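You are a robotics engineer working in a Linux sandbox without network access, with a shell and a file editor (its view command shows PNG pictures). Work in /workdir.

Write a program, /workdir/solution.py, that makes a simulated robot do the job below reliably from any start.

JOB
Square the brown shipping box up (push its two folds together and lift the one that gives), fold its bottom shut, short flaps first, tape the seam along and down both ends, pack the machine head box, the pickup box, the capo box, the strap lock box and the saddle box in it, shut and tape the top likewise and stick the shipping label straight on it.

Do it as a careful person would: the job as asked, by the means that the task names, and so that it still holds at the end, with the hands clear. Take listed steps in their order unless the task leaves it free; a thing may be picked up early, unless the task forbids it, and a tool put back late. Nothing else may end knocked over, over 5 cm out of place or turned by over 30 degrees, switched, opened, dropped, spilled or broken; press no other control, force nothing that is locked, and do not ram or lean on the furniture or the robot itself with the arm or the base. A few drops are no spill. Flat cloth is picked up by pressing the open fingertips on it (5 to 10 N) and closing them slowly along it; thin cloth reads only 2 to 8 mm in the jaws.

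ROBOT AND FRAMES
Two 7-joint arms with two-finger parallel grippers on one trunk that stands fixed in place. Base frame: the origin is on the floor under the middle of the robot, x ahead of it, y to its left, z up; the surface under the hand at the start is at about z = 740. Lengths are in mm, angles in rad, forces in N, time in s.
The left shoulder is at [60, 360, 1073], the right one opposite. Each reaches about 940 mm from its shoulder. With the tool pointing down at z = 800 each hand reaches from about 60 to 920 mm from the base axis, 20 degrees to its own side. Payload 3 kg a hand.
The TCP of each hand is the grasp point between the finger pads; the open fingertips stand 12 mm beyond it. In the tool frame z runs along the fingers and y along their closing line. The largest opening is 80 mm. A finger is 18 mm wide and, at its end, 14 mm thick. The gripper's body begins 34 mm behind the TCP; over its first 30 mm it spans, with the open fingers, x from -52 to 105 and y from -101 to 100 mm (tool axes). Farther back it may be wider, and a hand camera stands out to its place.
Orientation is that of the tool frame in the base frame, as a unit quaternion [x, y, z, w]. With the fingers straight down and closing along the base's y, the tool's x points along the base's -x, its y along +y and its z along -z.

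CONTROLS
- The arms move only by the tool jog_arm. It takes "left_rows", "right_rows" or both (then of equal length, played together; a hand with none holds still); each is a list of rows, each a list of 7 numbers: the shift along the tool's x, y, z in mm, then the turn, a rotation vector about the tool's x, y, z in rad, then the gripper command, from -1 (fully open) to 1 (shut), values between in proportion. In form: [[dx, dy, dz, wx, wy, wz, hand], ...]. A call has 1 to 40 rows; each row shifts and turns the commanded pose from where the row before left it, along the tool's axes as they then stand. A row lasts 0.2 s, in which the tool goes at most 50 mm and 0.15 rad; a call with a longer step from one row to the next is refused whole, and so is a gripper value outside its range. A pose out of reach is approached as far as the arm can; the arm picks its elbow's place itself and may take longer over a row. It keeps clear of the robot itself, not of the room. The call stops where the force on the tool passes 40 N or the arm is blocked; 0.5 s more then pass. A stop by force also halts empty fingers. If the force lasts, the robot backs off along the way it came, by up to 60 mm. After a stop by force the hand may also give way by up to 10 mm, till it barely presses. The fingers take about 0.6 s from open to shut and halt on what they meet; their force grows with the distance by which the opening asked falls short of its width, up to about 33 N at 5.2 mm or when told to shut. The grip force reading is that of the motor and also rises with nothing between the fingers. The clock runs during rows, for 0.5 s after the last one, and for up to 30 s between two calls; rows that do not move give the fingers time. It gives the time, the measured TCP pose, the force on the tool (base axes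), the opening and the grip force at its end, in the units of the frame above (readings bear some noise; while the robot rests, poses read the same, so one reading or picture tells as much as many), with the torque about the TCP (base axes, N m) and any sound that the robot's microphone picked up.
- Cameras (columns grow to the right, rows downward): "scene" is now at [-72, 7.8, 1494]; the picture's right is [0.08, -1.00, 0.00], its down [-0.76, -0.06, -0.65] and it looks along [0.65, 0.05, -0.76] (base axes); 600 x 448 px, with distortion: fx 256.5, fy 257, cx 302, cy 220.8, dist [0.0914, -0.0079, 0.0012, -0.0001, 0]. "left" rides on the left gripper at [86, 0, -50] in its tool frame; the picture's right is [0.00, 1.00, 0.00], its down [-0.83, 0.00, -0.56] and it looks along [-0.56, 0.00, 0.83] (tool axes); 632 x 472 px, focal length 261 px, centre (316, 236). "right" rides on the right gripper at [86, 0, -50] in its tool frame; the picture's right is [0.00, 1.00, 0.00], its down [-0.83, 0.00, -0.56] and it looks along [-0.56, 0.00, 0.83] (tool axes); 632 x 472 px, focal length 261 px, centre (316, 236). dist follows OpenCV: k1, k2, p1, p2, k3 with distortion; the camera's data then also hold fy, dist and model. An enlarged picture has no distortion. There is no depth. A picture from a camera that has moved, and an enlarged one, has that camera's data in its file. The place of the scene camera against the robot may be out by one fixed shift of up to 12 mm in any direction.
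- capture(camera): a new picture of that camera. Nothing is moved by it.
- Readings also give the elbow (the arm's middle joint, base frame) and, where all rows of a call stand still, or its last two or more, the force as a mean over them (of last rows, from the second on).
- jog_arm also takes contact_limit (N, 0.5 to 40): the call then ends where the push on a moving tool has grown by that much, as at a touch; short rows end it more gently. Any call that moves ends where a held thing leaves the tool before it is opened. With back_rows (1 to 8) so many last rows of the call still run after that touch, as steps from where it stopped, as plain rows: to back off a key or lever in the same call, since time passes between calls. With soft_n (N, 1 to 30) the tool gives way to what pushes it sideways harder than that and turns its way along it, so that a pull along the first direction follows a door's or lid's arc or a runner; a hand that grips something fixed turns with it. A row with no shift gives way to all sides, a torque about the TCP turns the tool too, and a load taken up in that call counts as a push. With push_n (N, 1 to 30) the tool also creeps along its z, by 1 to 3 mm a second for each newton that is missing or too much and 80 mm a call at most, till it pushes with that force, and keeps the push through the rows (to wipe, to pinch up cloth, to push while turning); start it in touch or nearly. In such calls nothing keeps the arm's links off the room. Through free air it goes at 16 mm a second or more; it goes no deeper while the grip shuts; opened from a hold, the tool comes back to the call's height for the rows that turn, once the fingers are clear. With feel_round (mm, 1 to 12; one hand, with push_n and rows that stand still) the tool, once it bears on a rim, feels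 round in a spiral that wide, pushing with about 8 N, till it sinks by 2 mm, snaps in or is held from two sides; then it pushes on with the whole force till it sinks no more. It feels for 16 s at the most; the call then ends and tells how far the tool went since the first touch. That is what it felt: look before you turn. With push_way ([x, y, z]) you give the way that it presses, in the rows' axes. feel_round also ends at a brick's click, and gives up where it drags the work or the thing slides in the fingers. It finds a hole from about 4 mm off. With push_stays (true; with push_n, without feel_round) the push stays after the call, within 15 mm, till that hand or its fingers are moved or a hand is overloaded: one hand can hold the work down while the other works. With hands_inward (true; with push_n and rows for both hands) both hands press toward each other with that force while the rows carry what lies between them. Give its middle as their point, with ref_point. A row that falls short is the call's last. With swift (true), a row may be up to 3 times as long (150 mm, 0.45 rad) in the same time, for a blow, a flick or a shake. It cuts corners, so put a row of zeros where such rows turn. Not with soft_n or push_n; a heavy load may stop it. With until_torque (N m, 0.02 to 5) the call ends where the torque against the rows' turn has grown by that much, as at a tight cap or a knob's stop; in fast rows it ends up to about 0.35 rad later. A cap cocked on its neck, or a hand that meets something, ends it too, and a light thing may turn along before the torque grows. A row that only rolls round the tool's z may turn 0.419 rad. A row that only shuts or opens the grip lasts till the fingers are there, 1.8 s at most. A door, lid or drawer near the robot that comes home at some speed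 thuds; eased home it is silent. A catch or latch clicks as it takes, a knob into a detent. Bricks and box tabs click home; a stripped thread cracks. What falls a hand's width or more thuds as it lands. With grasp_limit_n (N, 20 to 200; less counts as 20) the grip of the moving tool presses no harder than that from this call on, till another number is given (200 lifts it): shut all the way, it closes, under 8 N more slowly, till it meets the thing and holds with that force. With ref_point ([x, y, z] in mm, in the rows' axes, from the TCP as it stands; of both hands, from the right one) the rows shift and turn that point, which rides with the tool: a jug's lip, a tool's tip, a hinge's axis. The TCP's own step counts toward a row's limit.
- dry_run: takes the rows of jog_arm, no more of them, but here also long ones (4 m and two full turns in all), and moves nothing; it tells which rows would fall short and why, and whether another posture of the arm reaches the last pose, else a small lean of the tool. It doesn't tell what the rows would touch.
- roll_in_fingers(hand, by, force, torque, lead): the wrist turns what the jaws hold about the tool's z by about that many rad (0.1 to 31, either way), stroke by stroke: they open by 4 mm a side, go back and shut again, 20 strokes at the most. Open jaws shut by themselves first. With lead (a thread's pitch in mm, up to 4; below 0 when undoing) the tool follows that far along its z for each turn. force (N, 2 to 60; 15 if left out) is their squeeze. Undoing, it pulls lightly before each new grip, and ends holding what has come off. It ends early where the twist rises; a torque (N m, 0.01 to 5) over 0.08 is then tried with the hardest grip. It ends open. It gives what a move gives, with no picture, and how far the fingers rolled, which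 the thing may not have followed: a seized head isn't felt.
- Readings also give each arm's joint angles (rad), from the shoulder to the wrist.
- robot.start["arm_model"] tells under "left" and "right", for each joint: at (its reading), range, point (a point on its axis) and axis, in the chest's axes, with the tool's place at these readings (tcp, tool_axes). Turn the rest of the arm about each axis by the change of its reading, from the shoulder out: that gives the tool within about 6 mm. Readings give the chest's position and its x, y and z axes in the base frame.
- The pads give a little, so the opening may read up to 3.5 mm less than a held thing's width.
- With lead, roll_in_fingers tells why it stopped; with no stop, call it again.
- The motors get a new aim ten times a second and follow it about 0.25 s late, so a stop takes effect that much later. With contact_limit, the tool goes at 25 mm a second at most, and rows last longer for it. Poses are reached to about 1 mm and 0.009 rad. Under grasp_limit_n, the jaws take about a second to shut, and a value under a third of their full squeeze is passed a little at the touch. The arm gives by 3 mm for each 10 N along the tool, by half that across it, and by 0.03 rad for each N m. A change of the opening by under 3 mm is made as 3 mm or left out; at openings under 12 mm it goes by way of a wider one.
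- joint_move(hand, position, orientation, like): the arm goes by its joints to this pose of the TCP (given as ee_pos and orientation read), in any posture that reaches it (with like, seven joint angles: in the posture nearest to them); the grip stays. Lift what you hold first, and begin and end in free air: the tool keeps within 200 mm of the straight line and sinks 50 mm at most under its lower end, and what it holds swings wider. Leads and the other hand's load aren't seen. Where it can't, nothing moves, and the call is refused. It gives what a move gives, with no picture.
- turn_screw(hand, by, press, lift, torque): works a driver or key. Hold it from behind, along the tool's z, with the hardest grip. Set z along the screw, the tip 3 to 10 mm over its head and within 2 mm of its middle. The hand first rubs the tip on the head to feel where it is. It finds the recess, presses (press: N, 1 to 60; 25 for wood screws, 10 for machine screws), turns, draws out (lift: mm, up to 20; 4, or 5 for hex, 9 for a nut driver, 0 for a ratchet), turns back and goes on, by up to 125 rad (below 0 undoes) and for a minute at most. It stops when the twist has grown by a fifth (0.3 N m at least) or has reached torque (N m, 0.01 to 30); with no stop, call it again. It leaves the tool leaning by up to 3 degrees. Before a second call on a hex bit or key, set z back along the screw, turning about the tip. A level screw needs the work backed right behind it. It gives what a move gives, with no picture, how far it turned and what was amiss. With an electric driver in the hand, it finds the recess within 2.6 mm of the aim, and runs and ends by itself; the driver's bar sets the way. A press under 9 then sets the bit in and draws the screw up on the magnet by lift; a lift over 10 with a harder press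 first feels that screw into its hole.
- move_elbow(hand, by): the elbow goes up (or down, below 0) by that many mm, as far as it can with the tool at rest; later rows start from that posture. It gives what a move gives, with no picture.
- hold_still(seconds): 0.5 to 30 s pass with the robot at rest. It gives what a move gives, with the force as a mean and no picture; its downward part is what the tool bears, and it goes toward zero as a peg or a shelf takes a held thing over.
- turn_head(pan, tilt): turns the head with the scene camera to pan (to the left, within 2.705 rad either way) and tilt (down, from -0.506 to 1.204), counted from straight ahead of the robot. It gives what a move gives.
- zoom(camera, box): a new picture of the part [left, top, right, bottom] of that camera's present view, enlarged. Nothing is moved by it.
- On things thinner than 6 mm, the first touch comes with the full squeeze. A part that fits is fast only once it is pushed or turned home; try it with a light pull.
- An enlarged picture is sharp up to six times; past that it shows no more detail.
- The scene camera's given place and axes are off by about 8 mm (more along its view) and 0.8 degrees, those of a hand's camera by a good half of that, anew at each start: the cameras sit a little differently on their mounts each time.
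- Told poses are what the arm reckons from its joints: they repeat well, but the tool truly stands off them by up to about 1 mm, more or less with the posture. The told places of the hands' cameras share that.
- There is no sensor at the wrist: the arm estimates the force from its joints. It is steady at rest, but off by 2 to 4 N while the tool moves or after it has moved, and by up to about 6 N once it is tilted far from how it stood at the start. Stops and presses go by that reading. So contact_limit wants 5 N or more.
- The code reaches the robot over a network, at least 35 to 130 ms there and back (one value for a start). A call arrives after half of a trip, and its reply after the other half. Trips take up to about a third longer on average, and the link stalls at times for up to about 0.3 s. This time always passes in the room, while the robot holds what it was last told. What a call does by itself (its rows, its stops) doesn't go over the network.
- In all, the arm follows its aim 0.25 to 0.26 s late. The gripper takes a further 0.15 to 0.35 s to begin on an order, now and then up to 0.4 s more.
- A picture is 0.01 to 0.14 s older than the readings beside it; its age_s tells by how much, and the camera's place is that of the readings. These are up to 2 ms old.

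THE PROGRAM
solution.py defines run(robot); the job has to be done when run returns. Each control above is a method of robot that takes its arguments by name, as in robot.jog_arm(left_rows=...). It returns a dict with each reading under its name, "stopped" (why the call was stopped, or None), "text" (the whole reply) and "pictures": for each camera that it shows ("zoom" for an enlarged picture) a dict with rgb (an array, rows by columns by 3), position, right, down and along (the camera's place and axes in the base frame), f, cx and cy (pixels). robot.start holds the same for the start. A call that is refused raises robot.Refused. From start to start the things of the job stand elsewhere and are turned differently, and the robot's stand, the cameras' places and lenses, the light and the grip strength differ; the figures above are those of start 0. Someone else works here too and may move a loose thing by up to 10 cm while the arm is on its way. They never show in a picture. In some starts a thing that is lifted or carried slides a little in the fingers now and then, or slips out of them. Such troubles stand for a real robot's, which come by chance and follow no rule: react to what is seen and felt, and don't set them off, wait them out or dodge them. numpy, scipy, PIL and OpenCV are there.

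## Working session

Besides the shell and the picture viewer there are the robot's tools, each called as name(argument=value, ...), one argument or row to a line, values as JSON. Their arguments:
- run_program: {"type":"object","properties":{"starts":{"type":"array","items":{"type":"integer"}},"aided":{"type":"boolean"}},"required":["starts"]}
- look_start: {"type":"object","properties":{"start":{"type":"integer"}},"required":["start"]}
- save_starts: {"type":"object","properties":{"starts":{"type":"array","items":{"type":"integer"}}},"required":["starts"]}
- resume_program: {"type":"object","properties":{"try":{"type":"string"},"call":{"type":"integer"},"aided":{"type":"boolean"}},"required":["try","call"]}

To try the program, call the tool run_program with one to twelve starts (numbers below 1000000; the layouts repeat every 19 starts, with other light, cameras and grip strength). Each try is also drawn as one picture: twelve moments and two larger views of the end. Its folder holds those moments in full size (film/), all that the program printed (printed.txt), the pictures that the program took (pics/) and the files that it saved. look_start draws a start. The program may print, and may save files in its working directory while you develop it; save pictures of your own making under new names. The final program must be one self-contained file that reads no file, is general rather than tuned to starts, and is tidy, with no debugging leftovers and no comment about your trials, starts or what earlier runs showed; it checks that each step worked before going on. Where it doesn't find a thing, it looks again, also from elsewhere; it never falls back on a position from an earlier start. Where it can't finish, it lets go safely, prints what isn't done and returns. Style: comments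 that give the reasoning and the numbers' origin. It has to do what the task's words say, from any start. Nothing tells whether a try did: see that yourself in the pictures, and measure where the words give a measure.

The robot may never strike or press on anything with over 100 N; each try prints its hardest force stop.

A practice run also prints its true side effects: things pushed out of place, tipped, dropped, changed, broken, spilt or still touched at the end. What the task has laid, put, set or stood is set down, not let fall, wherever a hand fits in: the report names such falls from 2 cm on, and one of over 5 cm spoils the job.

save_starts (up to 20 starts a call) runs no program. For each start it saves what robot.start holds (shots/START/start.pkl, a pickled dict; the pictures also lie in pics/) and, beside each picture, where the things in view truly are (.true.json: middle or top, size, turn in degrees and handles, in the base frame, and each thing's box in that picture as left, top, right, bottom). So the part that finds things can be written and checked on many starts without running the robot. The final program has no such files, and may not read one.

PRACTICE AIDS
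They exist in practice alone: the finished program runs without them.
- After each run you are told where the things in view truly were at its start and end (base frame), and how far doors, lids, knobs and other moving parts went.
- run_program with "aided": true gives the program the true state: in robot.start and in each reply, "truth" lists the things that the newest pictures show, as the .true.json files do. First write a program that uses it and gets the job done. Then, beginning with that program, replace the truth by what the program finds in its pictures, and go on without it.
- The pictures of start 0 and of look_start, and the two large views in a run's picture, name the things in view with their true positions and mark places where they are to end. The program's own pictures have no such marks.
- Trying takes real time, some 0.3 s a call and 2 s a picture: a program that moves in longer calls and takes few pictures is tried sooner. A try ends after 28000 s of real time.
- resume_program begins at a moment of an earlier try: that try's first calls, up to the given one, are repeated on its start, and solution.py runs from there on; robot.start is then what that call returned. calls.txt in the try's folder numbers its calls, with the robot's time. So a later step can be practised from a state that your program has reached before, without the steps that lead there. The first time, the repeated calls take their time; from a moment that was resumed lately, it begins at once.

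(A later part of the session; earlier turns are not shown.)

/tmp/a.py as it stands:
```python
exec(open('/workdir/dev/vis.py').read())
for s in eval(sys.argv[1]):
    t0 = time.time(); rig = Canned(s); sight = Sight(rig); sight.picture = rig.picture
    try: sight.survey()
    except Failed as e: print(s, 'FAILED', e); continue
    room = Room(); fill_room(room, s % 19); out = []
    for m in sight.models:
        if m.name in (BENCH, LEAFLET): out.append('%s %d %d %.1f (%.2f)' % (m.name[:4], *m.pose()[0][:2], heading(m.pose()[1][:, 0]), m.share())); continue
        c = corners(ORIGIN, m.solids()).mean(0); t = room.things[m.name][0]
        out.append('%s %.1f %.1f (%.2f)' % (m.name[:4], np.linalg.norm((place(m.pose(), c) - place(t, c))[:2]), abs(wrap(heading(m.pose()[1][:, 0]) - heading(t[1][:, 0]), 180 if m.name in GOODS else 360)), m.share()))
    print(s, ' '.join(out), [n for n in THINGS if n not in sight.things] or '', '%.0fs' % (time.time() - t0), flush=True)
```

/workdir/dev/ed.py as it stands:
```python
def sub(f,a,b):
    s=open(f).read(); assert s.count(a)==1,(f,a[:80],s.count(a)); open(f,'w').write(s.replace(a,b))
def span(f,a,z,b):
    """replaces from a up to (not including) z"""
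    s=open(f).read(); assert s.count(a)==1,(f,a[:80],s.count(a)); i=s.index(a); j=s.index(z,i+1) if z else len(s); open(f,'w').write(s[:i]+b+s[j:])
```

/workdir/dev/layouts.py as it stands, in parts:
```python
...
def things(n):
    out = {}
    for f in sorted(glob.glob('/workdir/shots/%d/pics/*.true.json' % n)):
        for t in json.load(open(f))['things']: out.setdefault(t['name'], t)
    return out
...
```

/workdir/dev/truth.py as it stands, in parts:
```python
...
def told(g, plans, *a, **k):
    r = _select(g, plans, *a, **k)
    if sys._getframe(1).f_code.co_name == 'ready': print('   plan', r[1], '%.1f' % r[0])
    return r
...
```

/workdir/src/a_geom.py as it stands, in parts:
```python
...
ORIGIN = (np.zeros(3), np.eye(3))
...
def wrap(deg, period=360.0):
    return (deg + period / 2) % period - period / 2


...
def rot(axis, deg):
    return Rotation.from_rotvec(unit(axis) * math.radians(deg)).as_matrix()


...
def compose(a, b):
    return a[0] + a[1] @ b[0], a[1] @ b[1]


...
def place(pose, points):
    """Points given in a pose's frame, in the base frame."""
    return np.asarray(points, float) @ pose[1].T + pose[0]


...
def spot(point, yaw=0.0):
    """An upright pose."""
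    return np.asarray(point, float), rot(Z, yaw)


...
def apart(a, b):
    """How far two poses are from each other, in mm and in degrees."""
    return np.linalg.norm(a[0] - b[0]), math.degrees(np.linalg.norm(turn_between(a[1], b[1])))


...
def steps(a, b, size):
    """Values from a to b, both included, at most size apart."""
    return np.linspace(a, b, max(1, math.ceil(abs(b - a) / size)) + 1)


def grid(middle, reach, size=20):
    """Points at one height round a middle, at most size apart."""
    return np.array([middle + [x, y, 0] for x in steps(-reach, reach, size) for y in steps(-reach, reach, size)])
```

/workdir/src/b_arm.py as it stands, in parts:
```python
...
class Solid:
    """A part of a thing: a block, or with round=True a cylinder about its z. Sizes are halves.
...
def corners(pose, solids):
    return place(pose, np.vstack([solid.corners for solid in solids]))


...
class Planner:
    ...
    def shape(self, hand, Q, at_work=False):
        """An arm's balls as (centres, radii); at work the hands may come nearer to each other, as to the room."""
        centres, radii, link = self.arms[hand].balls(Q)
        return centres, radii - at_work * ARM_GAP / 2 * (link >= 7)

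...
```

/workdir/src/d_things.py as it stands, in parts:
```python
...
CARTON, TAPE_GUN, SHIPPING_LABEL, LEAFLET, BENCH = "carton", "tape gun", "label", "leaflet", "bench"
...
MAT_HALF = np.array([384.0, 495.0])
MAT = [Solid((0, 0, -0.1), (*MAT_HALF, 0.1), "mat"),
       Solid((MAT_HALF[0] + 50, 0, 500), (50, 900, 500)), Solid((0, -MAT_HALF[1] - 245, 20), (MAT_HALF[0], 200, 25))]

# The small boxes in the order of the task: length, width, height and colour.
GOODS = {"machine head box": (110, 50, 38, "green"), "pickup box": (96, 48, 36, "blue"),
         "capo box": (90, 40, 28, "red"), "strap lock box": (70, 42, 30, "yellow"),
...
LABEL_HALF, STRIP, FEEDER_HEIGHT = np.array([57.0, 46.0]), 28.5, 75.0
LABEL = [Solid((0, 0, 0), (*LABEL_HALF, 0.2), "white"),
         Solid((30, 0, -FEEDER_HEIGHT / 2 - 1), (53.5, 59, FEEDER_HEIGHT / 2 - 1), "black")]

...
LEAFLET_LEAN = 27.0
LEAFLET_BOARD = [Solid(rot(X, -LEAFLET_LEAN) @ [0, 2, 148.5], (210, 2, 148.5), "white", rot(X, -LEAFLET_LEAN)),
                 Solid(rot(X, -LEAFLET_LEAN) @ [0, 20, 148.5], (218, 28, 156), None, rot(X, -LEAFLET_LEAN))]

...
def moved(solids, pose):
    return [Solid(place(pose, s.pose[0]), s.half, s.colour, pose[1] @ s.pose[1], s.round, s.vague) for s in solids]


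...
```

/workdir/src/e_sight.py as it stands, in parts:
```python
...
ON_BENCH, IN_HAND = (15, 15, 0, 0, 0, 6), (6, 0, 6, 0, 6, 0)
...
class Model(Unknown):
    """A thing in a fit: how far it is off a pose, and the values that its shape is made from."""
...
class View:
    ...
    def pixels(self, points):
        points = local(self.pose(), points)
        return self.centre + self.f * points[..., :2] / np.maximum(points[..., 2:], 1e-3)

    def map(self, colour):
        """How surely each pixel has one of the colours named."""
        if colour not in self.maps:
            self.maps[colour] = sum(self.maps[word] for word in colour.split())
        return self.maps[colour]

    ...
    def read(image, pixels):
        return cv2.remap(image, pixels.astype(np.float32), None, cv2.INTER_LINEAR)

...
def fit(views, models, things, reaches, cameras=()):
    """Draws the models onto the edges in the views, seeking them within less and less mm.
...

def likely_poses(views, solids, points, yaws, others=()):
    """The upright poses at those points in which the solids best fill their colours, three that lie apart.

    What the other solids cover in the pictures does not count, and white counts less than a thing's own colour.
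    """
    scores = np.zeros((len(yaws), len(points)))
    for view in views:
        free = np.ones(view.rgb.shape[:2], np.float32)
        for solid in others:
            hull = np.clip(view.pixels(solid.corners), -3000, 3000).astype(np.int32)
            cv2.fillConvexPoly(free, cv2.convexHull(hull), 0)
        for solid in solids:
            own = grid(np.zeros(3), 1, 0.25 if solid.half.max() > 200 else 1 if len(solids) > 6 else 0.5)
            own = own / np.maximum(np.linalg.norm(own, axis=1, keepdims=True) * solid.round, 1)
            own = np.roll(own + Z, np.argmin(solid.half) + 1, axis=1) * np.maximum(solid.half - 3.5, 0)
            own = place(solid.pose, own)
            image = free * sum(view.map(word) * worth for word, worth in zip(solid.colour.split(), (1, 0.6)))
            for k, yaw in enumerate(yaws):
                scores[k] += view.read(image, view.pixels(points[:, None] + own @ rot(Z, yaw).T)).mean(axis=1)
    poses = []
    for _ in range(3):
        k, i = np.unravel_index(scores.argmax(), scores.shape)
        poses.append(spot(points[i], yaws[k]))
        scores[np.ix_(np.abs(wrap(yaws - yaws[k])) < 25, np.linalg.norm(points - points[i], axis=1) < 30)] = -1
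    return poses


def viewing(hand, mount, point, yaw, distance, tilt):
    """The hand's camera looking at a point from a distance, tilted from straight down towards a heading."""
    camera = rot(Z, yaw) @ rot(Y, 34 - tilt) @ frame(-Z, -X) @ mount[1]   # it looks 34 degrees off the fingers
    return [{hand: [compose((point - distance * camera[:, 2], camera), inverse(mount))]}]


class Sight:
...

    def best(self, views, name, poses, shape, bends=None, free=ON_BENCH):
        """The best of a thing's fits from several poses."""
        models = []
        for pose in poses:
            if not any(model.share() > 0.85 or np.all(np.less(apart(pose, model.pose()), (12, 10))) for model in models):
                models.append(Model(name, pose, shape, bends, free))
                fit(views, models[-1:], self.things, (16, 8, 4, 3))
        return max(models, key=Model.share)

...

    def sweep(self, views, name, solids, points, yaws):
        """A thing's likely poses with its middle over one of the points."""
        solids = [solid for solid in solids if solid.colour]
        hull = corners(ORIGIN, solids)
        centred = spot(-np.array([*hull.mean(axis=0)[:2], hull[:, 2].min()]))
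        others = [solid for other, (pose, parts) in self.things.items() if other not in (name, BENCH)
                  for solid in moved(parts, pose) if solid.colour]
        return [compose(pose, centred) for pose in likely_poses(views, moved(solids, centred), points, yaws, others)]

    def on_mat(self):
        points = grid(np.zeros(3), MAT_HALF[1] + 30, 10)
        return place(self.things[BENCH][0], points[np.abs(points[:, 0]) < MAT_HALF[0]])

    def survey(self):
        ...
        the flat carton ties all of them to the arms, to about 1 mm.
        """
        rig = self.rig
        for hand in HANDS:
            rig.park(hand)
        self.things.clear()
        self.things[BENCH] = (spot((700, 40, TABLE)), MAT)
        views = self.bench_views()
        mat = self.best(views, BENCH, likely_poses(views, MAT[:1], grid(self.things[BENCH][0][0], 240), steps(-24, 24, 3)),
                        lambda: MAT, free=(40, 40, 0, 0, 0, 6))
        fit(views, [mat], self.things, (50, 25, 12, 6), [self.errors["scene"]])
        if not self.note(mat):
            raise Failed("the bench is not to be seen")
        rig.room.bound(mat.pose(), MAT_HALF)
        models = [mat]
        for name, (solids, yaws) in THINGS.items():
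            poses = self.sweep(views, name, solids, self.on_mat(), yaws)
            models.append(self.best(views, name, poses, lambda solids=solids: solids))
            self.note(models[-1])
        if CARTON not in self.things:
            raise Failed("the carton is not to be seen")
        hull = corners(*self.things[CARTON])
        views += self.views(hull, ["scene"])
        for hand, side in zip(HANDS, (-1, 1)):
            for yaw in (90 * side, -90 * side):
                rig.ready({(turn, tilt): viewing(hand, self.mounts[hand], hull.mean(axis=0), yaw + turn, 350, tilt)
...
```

View /tmp/m.png

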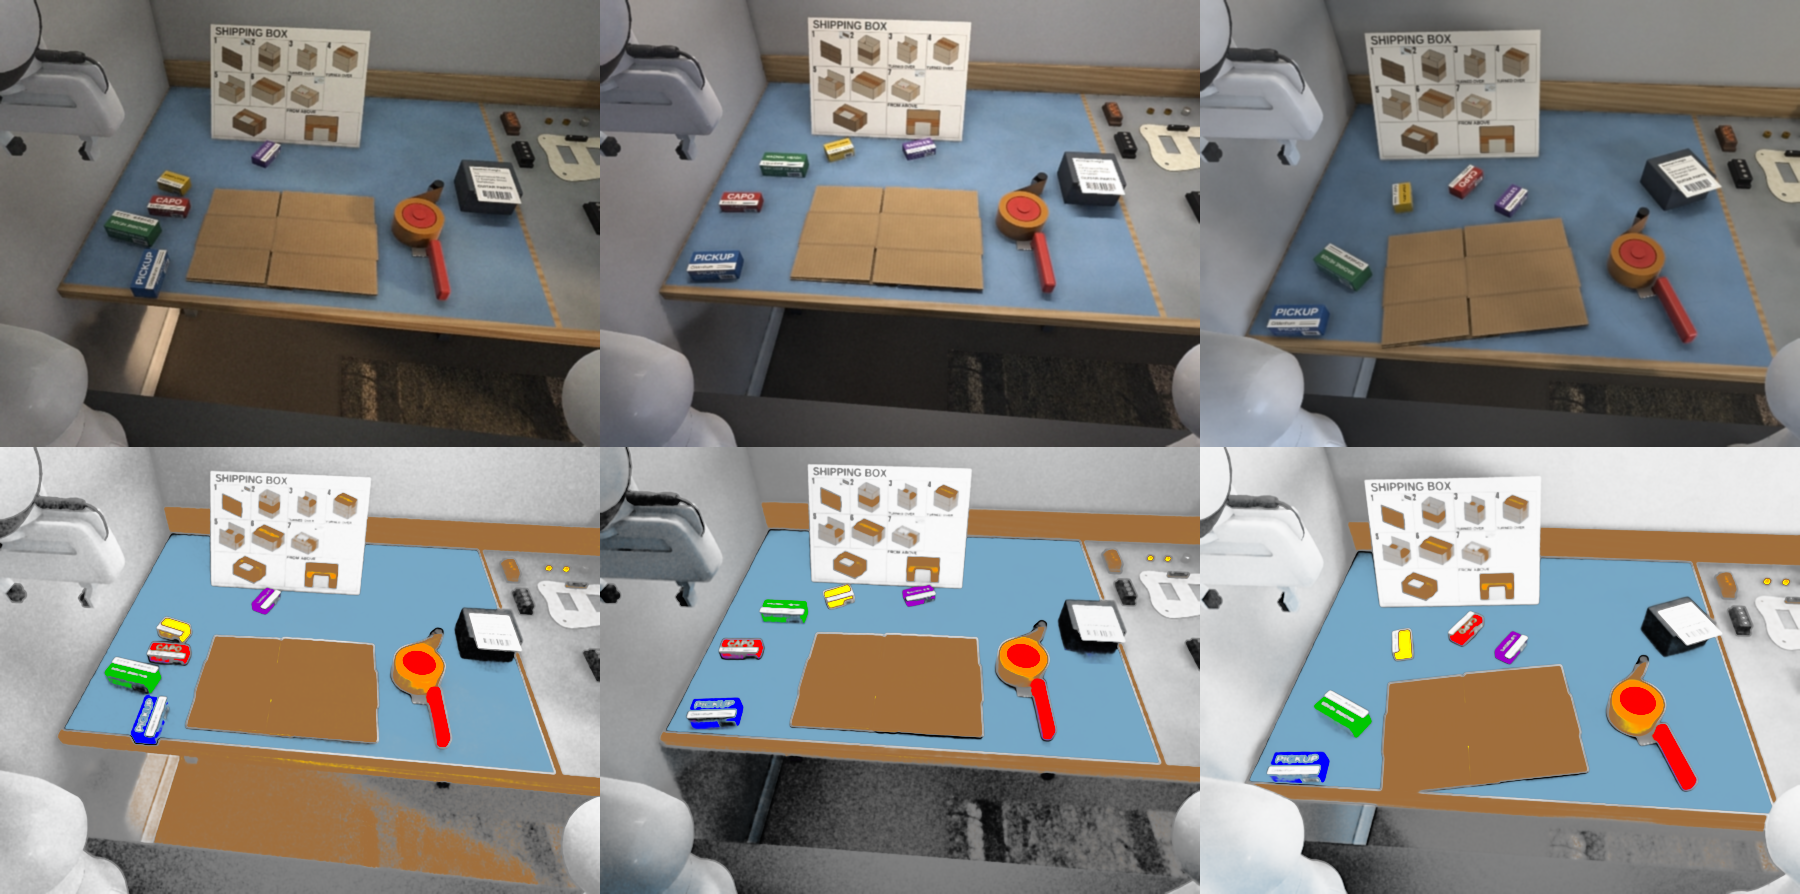

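```bash
cd /workdir && PYTHONPATH=dev python3 - <<'EOF'
from ed import *
span('src/e_sight.py', 'def likely_poses', 'def viewing', '''def likely_poses(views, solids, points, yaws, others=()):
    """The upright poses at those points in which the solids best fill their colours, three that lie apart.

    What the other solids cover in the pictures does not count, and a second colour only close to the first.
    """
    scores = np.zeros((len(yaws), len(points)))
    for view in views:
        free = np.ones(view.rgb.shape[:2], np.float32)
        for solid in others:
            hull = np.clip(view.pixels(solid.corners), -3000, 3000).astype(np.int32)
            cv2.fillConvexPoly(free, cv2.convexHull(hull), 0)
        near = np.ones([1 + 2 * int(15 * view.f / np.linalg.norm(points.mean(axis=0) - view.told[0]))] * 2)
        for solid in solids:
            first = view.map(solid.colour.split()[0])
            image = np.minimum(view.map(solid.colour), cv2.dilate(cv2.blur(first, (3, 3)), near))
            image = cv2.GaussianBlur(free * (0.3 * first + 0.7 * image), (0, 0), 1.5)
            # Points over its broadest face, the upper one if it lies flat.
            own = grid(np.zeros(3), *((0.95, 0.22) if solid.half.max() > 200 else (0.85, 0.43 if len(solids) < 6 else 0.85)))
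            own = own / np.maximum(np.linalg.norm(own, axis=1, keepdims=True) * solid.round / 0.85, 1) + Z
            own = place(solid.pose, np.roll(own, (2 if solid.round else np.argmin(solid.half)) + 1, axis=1) * solid.half)
            for k, yaw in enumerate(yaws):
                scores[k] += view.read(image, view.pixels(points[:, None] + own @ rot(Z, yaw).T)).mean(axis=1)
    poses = []
    for _ in range(3):
        k, i = np.unravel_index(scores.argmax(), scores.shape)
        poses.append(spot(points[i], yaws[k]))
        scores[np.ix_(np.abs(wrap(yaws - yaws[k])) < 25, np.linalg.norm(points - points[i], axis=1) < 30)] = -1
    return poses


''')
span('src/e_sight.py', '    def sweep', '    def on_mat', '''    def sweep(self, views, name, solids, points, yaws):
        """A thing's likely poses with its middle over one of the points."""
        hull = corners(ORIGIN, solids)
        centred = spot(-np.array([*hull.mean(axis=0)[:2], hull[:, 2].min()]))
        others = [solid for other, (pose, parts) in self.things.items() if other != name
                  for solid in moved(parts, pose) if solid.colour not in (None, "mat")]
        own = [solid for solid in moved(solids, centred) if solid.colour]
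        return [compose(pose, centred) for pose in likely_poses(views, own, points, yaws, others)]

''')
sub('src/e_sight.py', '''        mat = self.best(views, BENCH, likely_poses(views, MAT[:1], grid(self.things[BENCH][0][0], 240), steps(-24, 24, 3)),
                        lambda: MAT, free=(40, 40, 0, 0, 0, 6))
        fit(views, [mat], self.things, (50, 25, 12, 6), [self.errors["scene"]])
''', '''        pose = likely_poses(views, MAT[:1], grid(self.things[BENCH][0][0], 240), steps(-24, 24, 3))[0]
        mat = Model(BENCH, pose, lambda: MAT, free=(50, 50, 0, 0, 0, 6))
        fit(views, [mat], self.things, (120, 60, 30, 12, 6), [self.errors["scene"]])
''')
sub('src/e_sight.py', 'fit(views, models[-1:], self.things, (16, 8, 4, 3))', 'fit(views, models[-1:], self.things, (reach, reach / 2, 5, 3))')
sub('src/e_sight.py', 'def best(self, views, name, poses, shape, bends=None, free=ON_BENCH):', 'def best(self, views, name, poses, shape, bends=None, free=ON_BENCH, reach=16):')
sub('src/e_sight.py', 'lambda solids=solids: solids))', 'lambda solids=solids: solids,\n                                    reach=max(16, np.ptp(corners(ORIGIN, solids), axis=0).max() / 10)))')
span('src/d_things.py', 'MAT = [', '\n# The small boxes', '''MAT = [Solid((0, 0, -0.1), (*MAT_HALF, 0.1), "mat"),
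       Solid((-MAT_HALF[0] - 100, 0, -1), (100, 700, 0.5), "brown", vague=True),
       Solid((0, MAT_HALF[1] + 18, 150), (MAT_HALF[0], 10, 150), "white", vague=True),
       Solid((MAT_HALF[0] + 50, 0, 500), (50, 900, 500)), Solid((0, -MAT_HALF[1] - 245, 25), (MAT_HALF[0], 200, 25))]
''')
sub('src/d_things.py', 'Solid(rot(X, -LEAFLET_LEAN) @ [0, 20, 148.5], (218, 28, 156), None, rot(X, -LEAFLET_LEAN))', 'Solid(rot(X, -LEAFLET_LEAN) @ [0, 20, 165], (218, 28, 140), None, rot(X, -LEAFLET_LEAN))')
sub('src/d_things.py', 'Solid((30, 0, -FEEDER_HEIGHT / 2 - 1), (53.5, 59, FEEDER_HEIGHT / 2 - 1)', 'Solid((30, 0, -FEEDER_HEIGHT / 2 - 1), (53.5, 59, FEEDER_HEIGHT / 2 - 1)')
EOF
python3 /tmp/a.py 'range(21,30)' > /tmp/o1 2>&1 & python3 /tmp/a.py 'range(30,40)' > /tmp/o2 2>&1; wait; cat /tmp/o1 /tmp/o2
```

```text
21 benc 702 140 -0.3 (0.88) cart 0.1 0.6 (1.00) leaf 849 212 -89.4 (0.86) tape 0.7 0.1 (0.92) labe 30.6 179.2 (0.61) mach 1.7 0.1 (0.93) pick 3.2 1.6 (0.63) capo 2.2 0.4 (0.88) stra 2.2 0.1 (0.85) sadd 2.0 0.4 (0.79)  14s
22 benc 730 44 0.6 (0.38) cart 0.6 0.6 (0.99) leaf 874 133 -89.3 (0.94) tape 4.6 0.8 (0.89) labe 24.3 179.5 (0.46) mach 3.9 0.6 (0.91) pick 3.8 0.4 (0.82) stra 24.0 89.2 (0.48) sadd 1.9 0.7 (0.75) ['capo box'] 13s
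23 benc 717 43 0.4 (0.41) cart 0.6 0.2 (0.99) leaf 873 131 -89.8 (0.93) tape 2.1 0.4 (0.92) mach 1.5 0.2 (0.83) pick 1.6 0.2 (0.60) capo 1.9 0.3 (0.88) stra 3.1 0.5 (0.90) ['label', 'saddle box'] 11s
24 benc 702 46 0.3 (0.90) cart 1.0 0.6 (0.96) tape 2.7 0.9 (0.92) labe 4.8 0.4 (0.66) mach 2.9 1.1 (0.85) capo 5.2 0.4 (0.76) stra 4.8 0.8 (0.84) sadd 4.4 0.5 (0.89) ['leaflet', 'pickup box'] 12s
25 benc 751 42 0.1 (0.83) cart 0.9 0.1 (0.95) tape 2.2 0.3 (0.90) labe 28.1 179.2 (0.48) mach 2.4 0.6 (0.85) pick 3.2 0.9 (0.75) capo 1.8 0.2 (0.58) stra 1.6 0.1 (0.77) ['leaflet', 'saddle box'] 14s
26 benc 715 41 0.3 (0.41) cart 0.5 0.1 (1.00) leaf 873 130 -89.6 (0.96) tape 1.4 0.5 (0.89) labe 27.8 179.1 (0.54) mach 2.5 0.7 (0.90) stra 1.7 0.9 (0.83) sadd 1.4 0.9 (0.74) ['pickup box', 'capo box'] 11s
27 benc 653 43 0.3 (0.87) cart 1.3 0.3 (0.92) leaf 775 133 -89.2 (0.56) tape 2.5 0.1 (0.88) labe 27.1 179.7 (0.55) mach 1.6 0.3 (0.82) pick 2.7 0.1 (0.60) capo 1.6 0.1 (0.80) stra 2.5 0.5 (0.53) sadd 1.3 0.6 (0.53)  13s
28 benc 652 43 0.1 (0.79) cart 0.8 0.4 (0.95) leaf 804 193 -84.7 (0.91) tape 0.6 0.3 (0.95) mach 2.6 0.5 (0.75) pick 2.9 0.5 (0.63) capo 2.2 0.0 (0.75) stra 1.5 0.1 (0.90) sadd 1.9 0.6 (0.71) ['label'] 13s
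29 benc 751 39 -0.3 (0.97) cart 0.5 0.3 (1.00) leaf 874 125 -90.3 (0.93) tape 1.5 0.0 (0.89) labe 31.7 178.9 (0.53) mach 2.6 0.1 (0.74) pick 1.7 0.2 (0.82) capo 2.1 0.9 (0.89) stra 2.0 0.5 (0.74) sadd 2.1 0.2 (0.80)  14s
30 benc 653 46 1.0 (0.95) cart 0.4 1.3 (1.00) leaf 774 92 -95.7 (0.98) tape 6.4 1.0 (0.90) labe 23.5 179.0 (0.61) mach 6.5 0.6 (0.73) pick 5.5 2.1 (0.72) capo 7.6 0.4 (0.82) stra 5.2 1.1 (0.68) sadd 4.6 0.8 (0.85)  14s
31 benc 651 48 -0.1 (0.84) cart 1.6 0.2 (0.95) leaf 778 99 -75.6 (0.91) tape 2.9 0.0 (0.92) mach 0.6 0.2 (0.92) capo 0.5 0.6 (0.87) stra 3.0 3.9 (0.83) sadd 3.4 0.1 (0.77) ['label', 'pickup box'] 13s
32 benc 752 42 0.5 (0.84) cart 0.6 0.1 (1.00) leaf 911 232 -87.4 (0.78) tape 3.5 0.6 (0.90) labe 26.3 179.6 (0.53) mach 3.3 2.2 (0.66) pick 35.8 3.2 (0.48) capo 2.5 0.2 (0.74) stra 3.2 1.1 (0.78) sadd 2.1 1.0 (0.76)  11s
33 benc 752 42 0.1 (0.91) cart 0.3 0.1 (1.00) leaf 875 129 -90.2 (0.95) tape 1.1 0.2 (0.89) labe 27.6 179.7 (0.53) mach 0.8 0.0 (0.90) capo 0.4 0.5 (0.89) stra 1.5 0.3 (0.80) sadd 13.7 4.2 (0.36) ['pickup box'] 13s
34 benc 702 44 -0.2 (0.85) cart 1.3 0.0 (0.91) leaf 846 141 -89.7 (0.73) tape 2.6 0.0 (0.91) labe 32.3 179.8 (0.44) mach 0.8 0.1 (0.85) pick 2.1 0.6 (0.87) capo 1.7 0.4 (0.74) stra 0.5 0.8 (0.73) sadd 1.6 0.4 (0.74)  14s
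35 benc 874 94 0.3 (0.40) cart 0.9 0.0 (0.99) leaf 1005 225 -84.9 (0.74) tape 3.0 0.4 (0.93) labe 28.1 179.3 (0.64) mach 2.7 0.1 (0.76) capo 4.4 5.0 (0.53) stra 2.5 0.4 (0.96) sadd 2.5 0.2 (0.82) ['pickup box'] 11s
36 benc 653 44 0.7 (0.93) cart 0.4 0.7 (1.00) leaf 773 134 -88.9 (0.84) tape 4.3 1.0 (0.90) labe 23.7 179.9 (0.57) mach 4.5 1.8 (0.82) capo 3.9 1.4 (0.68) stra 2.5 0.5 (0.65) sadd 3.2 1.1 (0.73) ['pickup box'] 14s
37 benc 766 42 0.8 (0.32) cart 2.0 0.6 (0.94) leaf 985 125 -83.8 (0.96) tape 3.3 1.2 (0.90) mach 3.5 0.0 (0.90) stra 2.4 0.3 (0.82) sadd 1.5 0.1 (0.94) ['label', 'pickup box', 'capo box'] 13s
38 benc 702 44 1.0 (0.92) cart 0.9 1.0 (0.99) leaf 854 113 -95.6 (0.84) tape 5.8 1.1 (0.91) labe 26.3 179.1 (0.57) mach 7.0 0.1 (0.77) pick 7.1 1.0 (0.55) capo 7.2 1.0 (0.70) stra 4.8 1.2 (0.72) sadd 3.4 1.4 (0.74)  13s
39 benc 654 41 -0.5 (0.88) cart 2.7 0.1 (1.00) leaf 950 131 -135.1 (0.37) tape 0.5 0.7 (0.92) labe 32.3 179.0 (0.44) mach 4.8 0.6 (0.80) pick 4.8 0.4 (0.75) capo 5.2 0.5 (0.83) stra 4.0 1.1 (0.84) sadd 3.9 0.6 (0.90)  10s
```

```bash
cd /workdir && wc -l src/*.py dev/*.py && cat mk.sh && cat src/e_sight.py
```

```text
   154 src/a_geom.py
   346 src/b_arm.py
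   173 src/c_rig.py
    95 src/d_things.py
   352 src/e_sight.py
   320 src/f_moves.py
   355 src/g_job.py
     6 src/h_run.py
    18 dev/data.py
     5 dev/ed.py
    19 dev/faces.py
    70 dev/fake.py
    24 dev/hand.py
    23 dev/layouts.py
    11 dev/looks.py
    14 dev/mont.py
    21 dev/ortho.py
     6 dev/pics.py
    25 dev/study.py
    18 dev/survey_rec.py
    27 dev/tape_base.py
   159 dev/truth.py
    79 dev/vis.py
    55 dev/world.py
  2375 total
#!/bin/bash
# ./mk.sh 'python lines' : development build with the harness;  ./mk.sh final : the plain program
cd /workdir
if [ "$1" == final ]; then cat src/*.py > solution.py; else (cat src/*.py dev/world.py dev/truth.py; for a in "$@"; do if [ -f "$a" ]; then cat "$a"; else echo "$a"; fi; done) > solution.py; fi
python3 -m py_compile solution.py; date


# ---------------------------------------------------------------- seeing
# A thing is found roughly by its colours; then its model's outline is drawn onto the edges in the pictures.

# Each colour as log(red / blue), log(green / the two) and log brightness, less those of the bench's mat.
# That takes out each camera's cast and exposure. Brightness counts little, because of shadows.
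COLOURS = {"mat": [(0, 0, -0.2)], "brown": [(0.87, 0.03, -0.3)], "orange": [(1.48, 0.15, -0.1)],
           "yellow": [(1.48, 0.36, 0), (1.04, 0.22, -0.6)], "red": [(1.4, -0.44, -0.3), (1.1, -0.4, -1.0)],
           "green": [(0.16, 0.34, -0.7)], "blue": [(-0.48, 0, -0.7)], "purple": [(0.09, -0.36, -0.3), (0, -0.27, -1.0)],
           "white": [(0.38, 0, 0.45)], "grey": [(0.4, -0.02, -0.4)], "black": [(0.17, -0.03, -1.1)]}
COLOUR_WEIGHTS = np.float32([16, 32, 4])

# How far a thing may be off in x, y, z (mm) and about them (degrees): on the bench, and between the pads.
ON_BENCH, IN_HAND = (15, 15, 0, 0, 0, 6), (6, 0, 6, 0, 6, 0)
CAMERA_ERRORS = {"scene": (11, 11, 14, 0.8, 0.8, 0.8), **{hand: (4, 4, 6, 0.5, 0.5, 0.5) for hand in HANDS}}
SEEN = 0.45   # the share of a thing's outline that has to be found; at a wrong place about a quarter is


def camera_pose(picture):
    axes = np.column_stack([picture["right"], picture["down"], picture["along"]])
    return np.array(picture["position"], float), Rotation.from_matrix(axes).as_matrix()


def nudged(pose, by):
    return compose(pose, (by[:3], Rotation.from_rotvec(by[3:6], degrees=True).as_matrix()))


def tints(rgb):
    red, green, blue = np.moveaxis(np.log(rgb + 8.0), -1, 0)
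    return np.stack([red - blue, green - (red + blue) / 2, (red + green + blue) / 3], axis=-1)


class Unknown:
    """Values that a fit varies, with what is expected of them; a spread of 0 holds one fixed."""

    def __init__(self, values, spreads):
        self.expected, self.spreads = np.array(values, float), np.array(spreads, float)
        self.values = self.expected.copy()


class Model(Unknown):
    """A thing in a fit: how far it is off a pose, and the values that its shape is made from."""

    def __init__(self, name, pose, shape, bends=None, free=ON_BENCH):
        bends = bends or Unknown((), ())
        super().__init__([0] * 6 + [*bends.expected], [*free, *bends.spreads])
        self.name, self.start, self.shape = name, pose, shape
        self.shown = self.matched = 0.0   # how much of its outline should show, and how much was found there

    def pose(self):
        return nudged(self.start, self.values)

    def solids(self):
        return self.shape(*self.values[6:])

    def share(self):
        return self.matched / (self.shown + 20)


class View:
    """A picture without distortion, with its colours told apart and the arms' balls at that moment."""

    def __init__(self, picture, error, mat, balls):
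        self.told, self.error, self.balls = camera_pose(picture), error, balls
        self.f, self.centre = picture["f"], np.array([picture["cx"], picture["cy"]]) - 0.5
        self.rgb = cv2.GaussianBlur(picture["rgb"].astype(np.float32), (0, 0), 0.8)
        self.size = np.array(self.rgb.shape[1::-1])
        found = (tints(self.rgb) - mat).astype(np.float32)
        like = [sum(np.exp(-np.sqrt((found - tint) ** 2 @ COLOUR_WEIGHTS ** 2)) for tint in np.float32(shades))
                for shades in COLOURS.values()]
        self.maps = dict(zip(COLOURS, like / np.sum(like, axis=0)))

    def pose(self):
        return nudged(self.told, self.error.values)

    def pixels(self, points):
        points = local(self.pose(), points)
        return self.centre + self.f * points[..., :2] / np.maximum(points[..., 2:], 1e-3)

    def map(self, colour):
        """How surely each pixel has one of the colours named."""
        if colour not in self.maps:
            self.maps[colour] = sum(self.maps[word] for word in colour.split())
        return self.maps[colour]

    @staticmethod
    def read(image, pixels):
        return cv2.remap(image, pixels.astype(np.float32), None, cv2.INTER_LINEAR)

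    def outline(self, solids, others, spacing):
        """Where the solids should show against another colour: part number, point in it, pixel, normal, mm a pixel."""
        parts = [(k, *solid.edges(spacing)) for k, solid in enumerate(solids) if not solid.vague]
        part = np.concatenate([[k] * len(own) for k, own, _ in parts]).astype(int)
        own = np.vstack([own / solids[k].half for k, own, _ in parts])
        points = np.vstack([place(solids[k].pose, own) for k, own, _ in parts])
        along = np.vstack([along @ solids[k].pose[1].T for k, _, along in parts])
        eye, axes = self.pose()
        depth = np.linalg.norm(points - eye, axis=1)
        rays = (points - eye) / depth[:, None]
        across = np.cross(rays, along)
        sine = np.linalg.norm(across, axis=1)
        across /= sine[:, None] + 1e-9
        pixels, scale = self.pixels(points), (points - eye) @ axes[:, 2] / self.f
        usable = np.all((pixels > 6) & (pixels < self.size - 7), axis=1) & (sine > 0.35) & (scale > 0)
        centres, radii = self.balls[:, :3] - eye, self.balls[:, 3]
        nearest = np.clip(rays @ centres.T, 0, depth[:, None] - 10)
        usable &= np.all(nearest * (nearest - 2 * rays @ centres.T) + (centres ** 2).sum(axis=1) > radii ** 2, axis=1)
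        # Just inside the edge the part itself has to be met first, and for a few pixels outside nothing like it.
        everything = solids + others
        words = [set((solid.colour or "").split()) for solid in everything]
        alike = np.array([[bool(a & b) for b in words] + [False] for a in words[:len(solids)]])
        sides = np.zeros(len(part))
        for side in (-1, 1):
            good = usable.copy()
            for offset in (-0.3, 0.3, 1 + 3 * scale[:, None]):
                ways = rays + side * offset * across / depth[:, None]
                reach = np.array([solid.hits(eye, ways) for solid in everything] + [np.full(len(part), 9e3)])
                first = reach.argmin(axis=0)
                good &= first == part if np.all(offset < 0) else ~alike[part, first] & (reach.min(axis=0) > depth - 3)
            sides[good] = side
        run = self.pixels(points + along) - pixels
        normals = run[:, ::-1] * [1, -1] / (np.linalg.norm(run, axis=1, keepdims=True) + 1e-9)
        normals *= np.sign(((self.pixels(points + sides[:, None] * across) - pixels) * normals).sum(1))[:, None]
        return [values[sides != 0] for values in (part, own, pixels, normals, scale)]

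    def steps_along(self, colour, pixels, normals, reach):
        """Where, within reach pixels along the normals, the colour ends: the offsets, and whether it clearly does."""
        offsets = np.arange(-math.ceil(reach.max()) - 5, math.ceil(reach.max()) + 6)
        lines = pixels[:, None] + offsets[:, None] * normals[:, None]
        sums = np.cumsum(self.read(self.map(colour), lines), axis=1)
        drop = (2 * sums[:, 4:-4] - sums[:, :-8] - sums[:, 8:]) / 4
        offsets = offsets[4:-4] + 0.5
        drop *= np.all((lines > 0) & (lines < self.size - 1), axis=2)[:, 8:] * (np.abs(offsets) <= reach[:, None] + 1)
        best = (drop * (1 - 0.3 * np.abs(offsets) / (reach[:, None] + 1))).argmax(axis=1)
        found = offsets[best]
        # The edge itself lies where the colours of its two sides are mixed half and half.
        for _ in range(2):
            line = self.read(self.rgb, pixels[:, None] + (found[:, None] + steps(-3, 3, 0.5))[..., None] * normals[:, None])
            rise = np.diff(line, axis=1)
            rise = np.maximum((rise * (line[:, -1] - line[:, 0])[:, None]).sum(axis=2), 1e-3) ** 2
            found = found + rise @ steps(-2.75, 2.75, 0.5) / rise.sum(axis=1)
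        return found, drop[np.arange(len(best)), best] > 0.4


def fit(views, models, things, reaches, cameras=()):
    """Draws the models onto the edges in the views, seeking them within less and less mm.

    The cameras' errors given are varied too.
    """
    unknowns = [(u, i) for u in (*models, *cameras) for i in np.flatnonzero(u.spreads)]
    for reach in reaches:
        placed = {name: moved(solids, pose) for name, (pose, solids) in things.items()}
        placed.update({model.name: moved(model.solids(), model.pose()) for model in models})
        rows, first = [], 0
        for m, model in enumerate(models):
            solids = placed[model.name]
            others = [s for name, parts in placed.items() if name != model.name for s in parts if s.colour]
            spacing = np.clip(np.ptp(corners(ORIGIN, solids), axis=0).max() / 25, 6, 30)
            for v, view in enumerate(views):
                part, own, pixels, normals, scale = view.outline(solids, others, spacing)
                for colour in {solids[k].colour for k in part}:
                    k = np.array([solids[k].colour == colour for k in part])
                    off, clear = view.steps_along(colour, pixels[k], normals[k], np.clip(reach / scale[k], 3, 60))
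                    # Each edge found puts its point on a plane through the camera.
                    planes = np.column_stack([normals[k], -(off + ((pixels[k] - view.centre) * normals[k]).sum(1)) / view.f])
                    rows.append(np.column_stack([[[m, v, spacing]] * k.sum(), first + part[k], clear, scale[k], own[k], planes]))
            first += len(solids)
        rows = np.vstack(rows + [np.zeros((0, 12))])
        m, v, _, part, clear = rows[:, :5].T.astype(int)

        def misses():
            parts = [compose(model.pose(), (s.pose[0], s.pose[1] * s.half)) for model in models for s in model.solids()]
            (p, R), (eye, axes) = ([np.array(x)[k] for x in zip(*poses)]
                                   for poses, k in ((parts, part), ([view.pose() for view in views], v)))
            return np.einsum("na,nab,nb->n", p + np.einsum("nab,nb->na", R, rows[:, 6:9]) - eye, axes, rows[:, 9:])

        miss, slopes = misses(), []
        for u, i in unknowns:   # in units of the spreads
            u.values[i] += 0.01 * u.spreads[i]
            slopes.append((misses() - miss) / 0.01)
            u.values[i] -= 0.01 * u.spreads[i]
        slopes, change = np.array(slopes).T, np.zeros(len(unknowns))
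        off = np.array([(u.values[i] - u.expected[i]) / u.spreads[i] for u, i in unknowns])
        # An edge is good to half a pixel and half a mm, and errs alike over some 40 mm.
        error = np.hypot(0.5, 0.5 * rows[:, 5])
        for tolerance in (reach, reach / 2, *[reach / 4] * 5):
            weights = clear * rows[:, 2] / 40 / error ** 2 / (1 + (miss + slopes @ change) ** 2 / (tolerance ** 2 + error ** 2)) ** 2
            change = -np.linalg.solve(slopes.T * weights @ slopes + np.eye(len(off)), slopes.T @ (weights * miss) + off)
        for (u, i), by in zip(unknowns, change):
            u.values[i] += by * u.spreads[i]
    good = rows[:, 2] * clear * (np.abs(miss + slopes @ change) < 3 * error)
    for k, model in enumerate(models):
        model.shown, model.matched = rows[m == k, 2].sum(), good[m == k].sum()


def likely_poses(views, solids, points, yaws, others=()):
    """The upright poses at those points in which the solids best fill their colours, three that lie apart.

    What the other solids cover in the pictures does not count, and a second colour only close to the first.
    """
    scores = np.zeros((len(yaws), len(points)))
    for view in views:
        free = np.ones(view.rgb.shape[:2], np.float32)
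        for solid in others:
            hull = np.clip(view.pixels(solid.corners), -3000, 3000).astype(np.int32)
            cv2.fillConvexPoly(free, cv2.convexHull(hull), 0)
        near = np.ones([1 + 2 * int(15 * view.f / np.linalg.norm(points.mean(axis=0) - view.told[0]))] * 2)
        for solid in solids:
            first = view.map(solid.colour.split()[0])
            image = np.minimum(view.map(solid.colour), cv2.dilate(cv2.blur(first, (3, 3)), near))
            image = cv2.GaussianBlur(free * (0.3 * first + 0.7 * image), (0, 0), 1.5)
            # Points over its broadest face, the upper one if it lies flat.
            own = grid(np.zeros(3), *((0.95, 0.22) if solid.half.max() > 200 else (0.85, 0.43 if len(solids) < 6 else 0.85)))
            own = own / np.maximum(np.linalg.norm(own, axis=1, keepdims=True) * solid.round / 0.85, 1) + Z
            own = place(solid.pose, np.roll(own, (2 if solid.round else np.argmin(solid.half)) + 1, axis=1) * solid.half)
            for k, yaw in enumerate(yaws):
                scores[k] += view.read(image, view.pixels(points[:, None] + own @ rot(Z, yaw).T)).mean(axis=1)
    poses = []
    for _ in range(3):
        k, i = np.unravel_index(scores.argmax(), scores.shape)
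        poses.append(spot(points[i], yaws[k]))
        scores[np.ix_(np.abs(wrap(yaws - yaws[k])) < 25, np.linalg.norm(points - points[i], axis=1) < 30)] = -1
    return poses


def viewing(hand, mount, point, yaw, distance, tilt):
    """The hand's camera looking at a point from a distance, tilted from straight down towards a heading."""
    camera = rot(Z, yaw) @ rot(Y, 34 - tilt) @ frame(-Z, -X) @ mount[1]   # it looks 34 degrees off the fingers
    return [{hand: [compose((point - distance * camera[:, 2], camera), inverse(mount))]}]


class Sight:
    """Finds the things and keeps the room's record of them true. The head is never turned."""

    def __init__(self, rig):
        self.rig, self.things = rig, rig.room.things
        self.lenses = rig.robot.start["pictures"]
        self.mounts = {hand: compose(inverse(rig.pose(hand)), camera_pose(self.lenses[hand])) for hand in HANDS}
        self.errors = {camera: Unknown([0] * 6, spreads) for camera, spreads in CAMERA_ERRORS.items()}
        self.mats = {}

    def picture(self, camera, points):
        """A camera's picture, enlarged to hold the points; None if they are not in its view."""
        lens = self.lenses[camera]
        pose = camera_pose(lens) if camera == "scene" else compose(self.rig.pose(camera), self.mounts[camera])
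        points = local(nudged(pose, self.errors[camera].values), points)
        rays = points[points[:, 2] > 10, :2] / points[points[:, 2] > 10, 2:]
        if camera == "scene":
            rays = rays * (1 + lens["dist"][0] * (rays ** 2).sum(axis=1, keepdims=True))
        size = np.array(lens["rgb"].shape[1::-1], float)
        pixels = rays * lens["f"] + [lens["cx"], lens["cy"]]
        if np.all((pixels > 0) & (pixels < size), axis=1).sum() < 0.2 * len(points):
            return None
        low, high = np.clip(pixels, 0, size).min(axis=0), np.clip(pixels, 0, size).max(axis=0)
        half = size / 2 * np.clip(((high - low) / size).max() * 1.15 + 0.04, 1 / 6, 1)
        middle = np.clip((low + high) / 2, half, size - half)
        box = [int(v) for v in (*(middle - half), *(middle + half))]
        return self.rig.robot.zoom(camera=camera, box=box)["pictures"]["zoom"]

    def views(self, points, cameras=("scene", *HANDS)):
        """The views of those cameras that have the points before them."""
        found = []
        for camera in cameras:
            picture = self.picture(camera, points)
            if picture is None:
                continue
            if camera not in self.mats:   # a camera's first picture is a wide one, with the mat as its bluest part
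                tint = tints(cv2.blur(picture["rgb"].astype(np.float32), (5, 5))).reshape(-1, 3)
                bluest = np.median(tint[tint[:, 0] < np.percentile(tint[:, 0], 15)], axis=0)
                self.mats[camera] = np.median(tint[np.abs(tint - bluest)[:, :2].max(axis=1) < 0.07], axis=0)
            balls = []
            for hand, q in self.rig.joints().items():
                centres, radii, link = self.rig.planner.arms[hand].balls(q[None], loaded=False)
                balls.append(np.column_stack([centres[0], radii])[(link == 8) | (hand != camera)])
            found.append(View(picture, self.errors[camera], self.mats[camera], np.vstack(balls)))
        return found

    def best(self, views, name, poses, shape, bends=None, free=ON_BENCH, reach=16):
        """The best of a thing's fits from several poses."""
        models = []
        for pose in poses:
            if not any(model.share() > 0.85 or np.all(np.less(apart(pose, model.pose()), (12, 10))) for model in models):
                models.append(Model(name, pose, shape, bends, free))
                fit(views, models[-1:], self.things, (reach, reach / 2, 5, 3))
        return max(models, key=Model.share)

    def note(self, model):
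        """Takes a fit over if enough of the thing's outline was found."""
        if model.share() > SEEN:
            self.things[model.name] = (model.pose(), model.solids())
        return model.share() > SEEN

    def bench_views(self):
        return self.views(place(self.things[BENCH][0], CORNERS * [*MAT_HALF * 0.85, 0]), ["scene"])

    def sweep(self, views, name, solids, points, yaws):
        """A thing's likely poses with its middle over one of the points."""
        hull = corners(ORIGIN, solids)
        centred = spot(-np.array([*hull.mean(axis=0)[:2], hull[:, 2].min()]))
        others = [solid for other, (pose, parts) in self.things.items() if other != name
                  for solid in moved(parts, pose) if solid.colour not in (None, "mat")]
        own = [solid for solid in moved(solids, centred) if solid.colour]
        return [compose(pose, centred) for pose in likely_poses(views, own, points, yaws, others)]

    def on_mat(self):
        points = grid(np.zeros(3), MAT_HALF[1] + 30, 10)
        return place(self.things[BENCH][0], points[np.abs(points[:, 0]) < MAT_HALF[0]])

    def survey(self):
        """Finds the bench and all things on it, and works out how each camera truly sits.

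        The cameras' told places would be 25 mm off at the bench. Seen by each hand from several sides,
        the flat carton ties all of them to the arms, to about 1 mm.
        """
        rig = self.rig
        for hand in HANDS:
            rig.park(hand)
        self.things.clear()
        self.things[BENCH] = (spot((700, 40, TABLE)), MAT)
        views = self.bench_views()
        pose = likely_poses(views, MAT[:1], grid(self.things[BENCH][0][0], 240), steps(-24, 24, 3))[0]
        mat = Model(BENCH, pose, lambda: MAT, free=(50, 50, 0, 0, 0, 6))
        fit(views, [mat], self.things, (120, 60, 30, 12, 6), [self.errors["scene"]])
        if not self.note(mat):
            raise Failed("the bench is not to be seen")
        rig.room.bound(mat.pose(), MAT_HALF)
        models = [mat]
        for name, (solids, yaws) in THINGS.items():
            poses = self.sweep(views, name, solids, self.on_mat(), yaws)
            models.append(self.best(views, name, poses, lambda solids=solids: solids,
                                    reach=max(16, np.ptp(corners(ORIGIN, solids), axis=0).max() / 10)))
            self.note(models[-1])
        if CARTON not in self.things:
            raise Failed("the carton is not to be seen")
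        hull = corners(*self.things[CARTON])
        views += self.views(hull, ["scene"])
        for hand, side in zip(HANDS, (-1, 1)):
            for yaw in (90 * side, -90 * side):
                rig.ready({(turn, tilt): viewing(hand, self.mounts[hand], hull.mean(axis=0), yaw + turn, 350, tilt)
                           for tilt in (25, 35, 15) for turn in (0, 20, -20, 40, -40)}, {hand: 80})
                views += self.views(hull.mean(axis=0) + 2 * (hull - hull.mean(axis=0)), [hand])
        rig.park("right")
        models = [model for model in models if model.name in self.things]
        fit(views, [model for model in models if model.name == CARTON], self.things, (35, 20, 10), self.errors.values())
        for model in models:
            fit(views[:1], [model], self.things, (25, 12))
        fit(views, models, self.things, (8, 4, 3), self.errors.values())
        for model in models:
            self.note(model)
        rig.room.bound(mat.pose(), MAT_HALF)
        self.models = models
```

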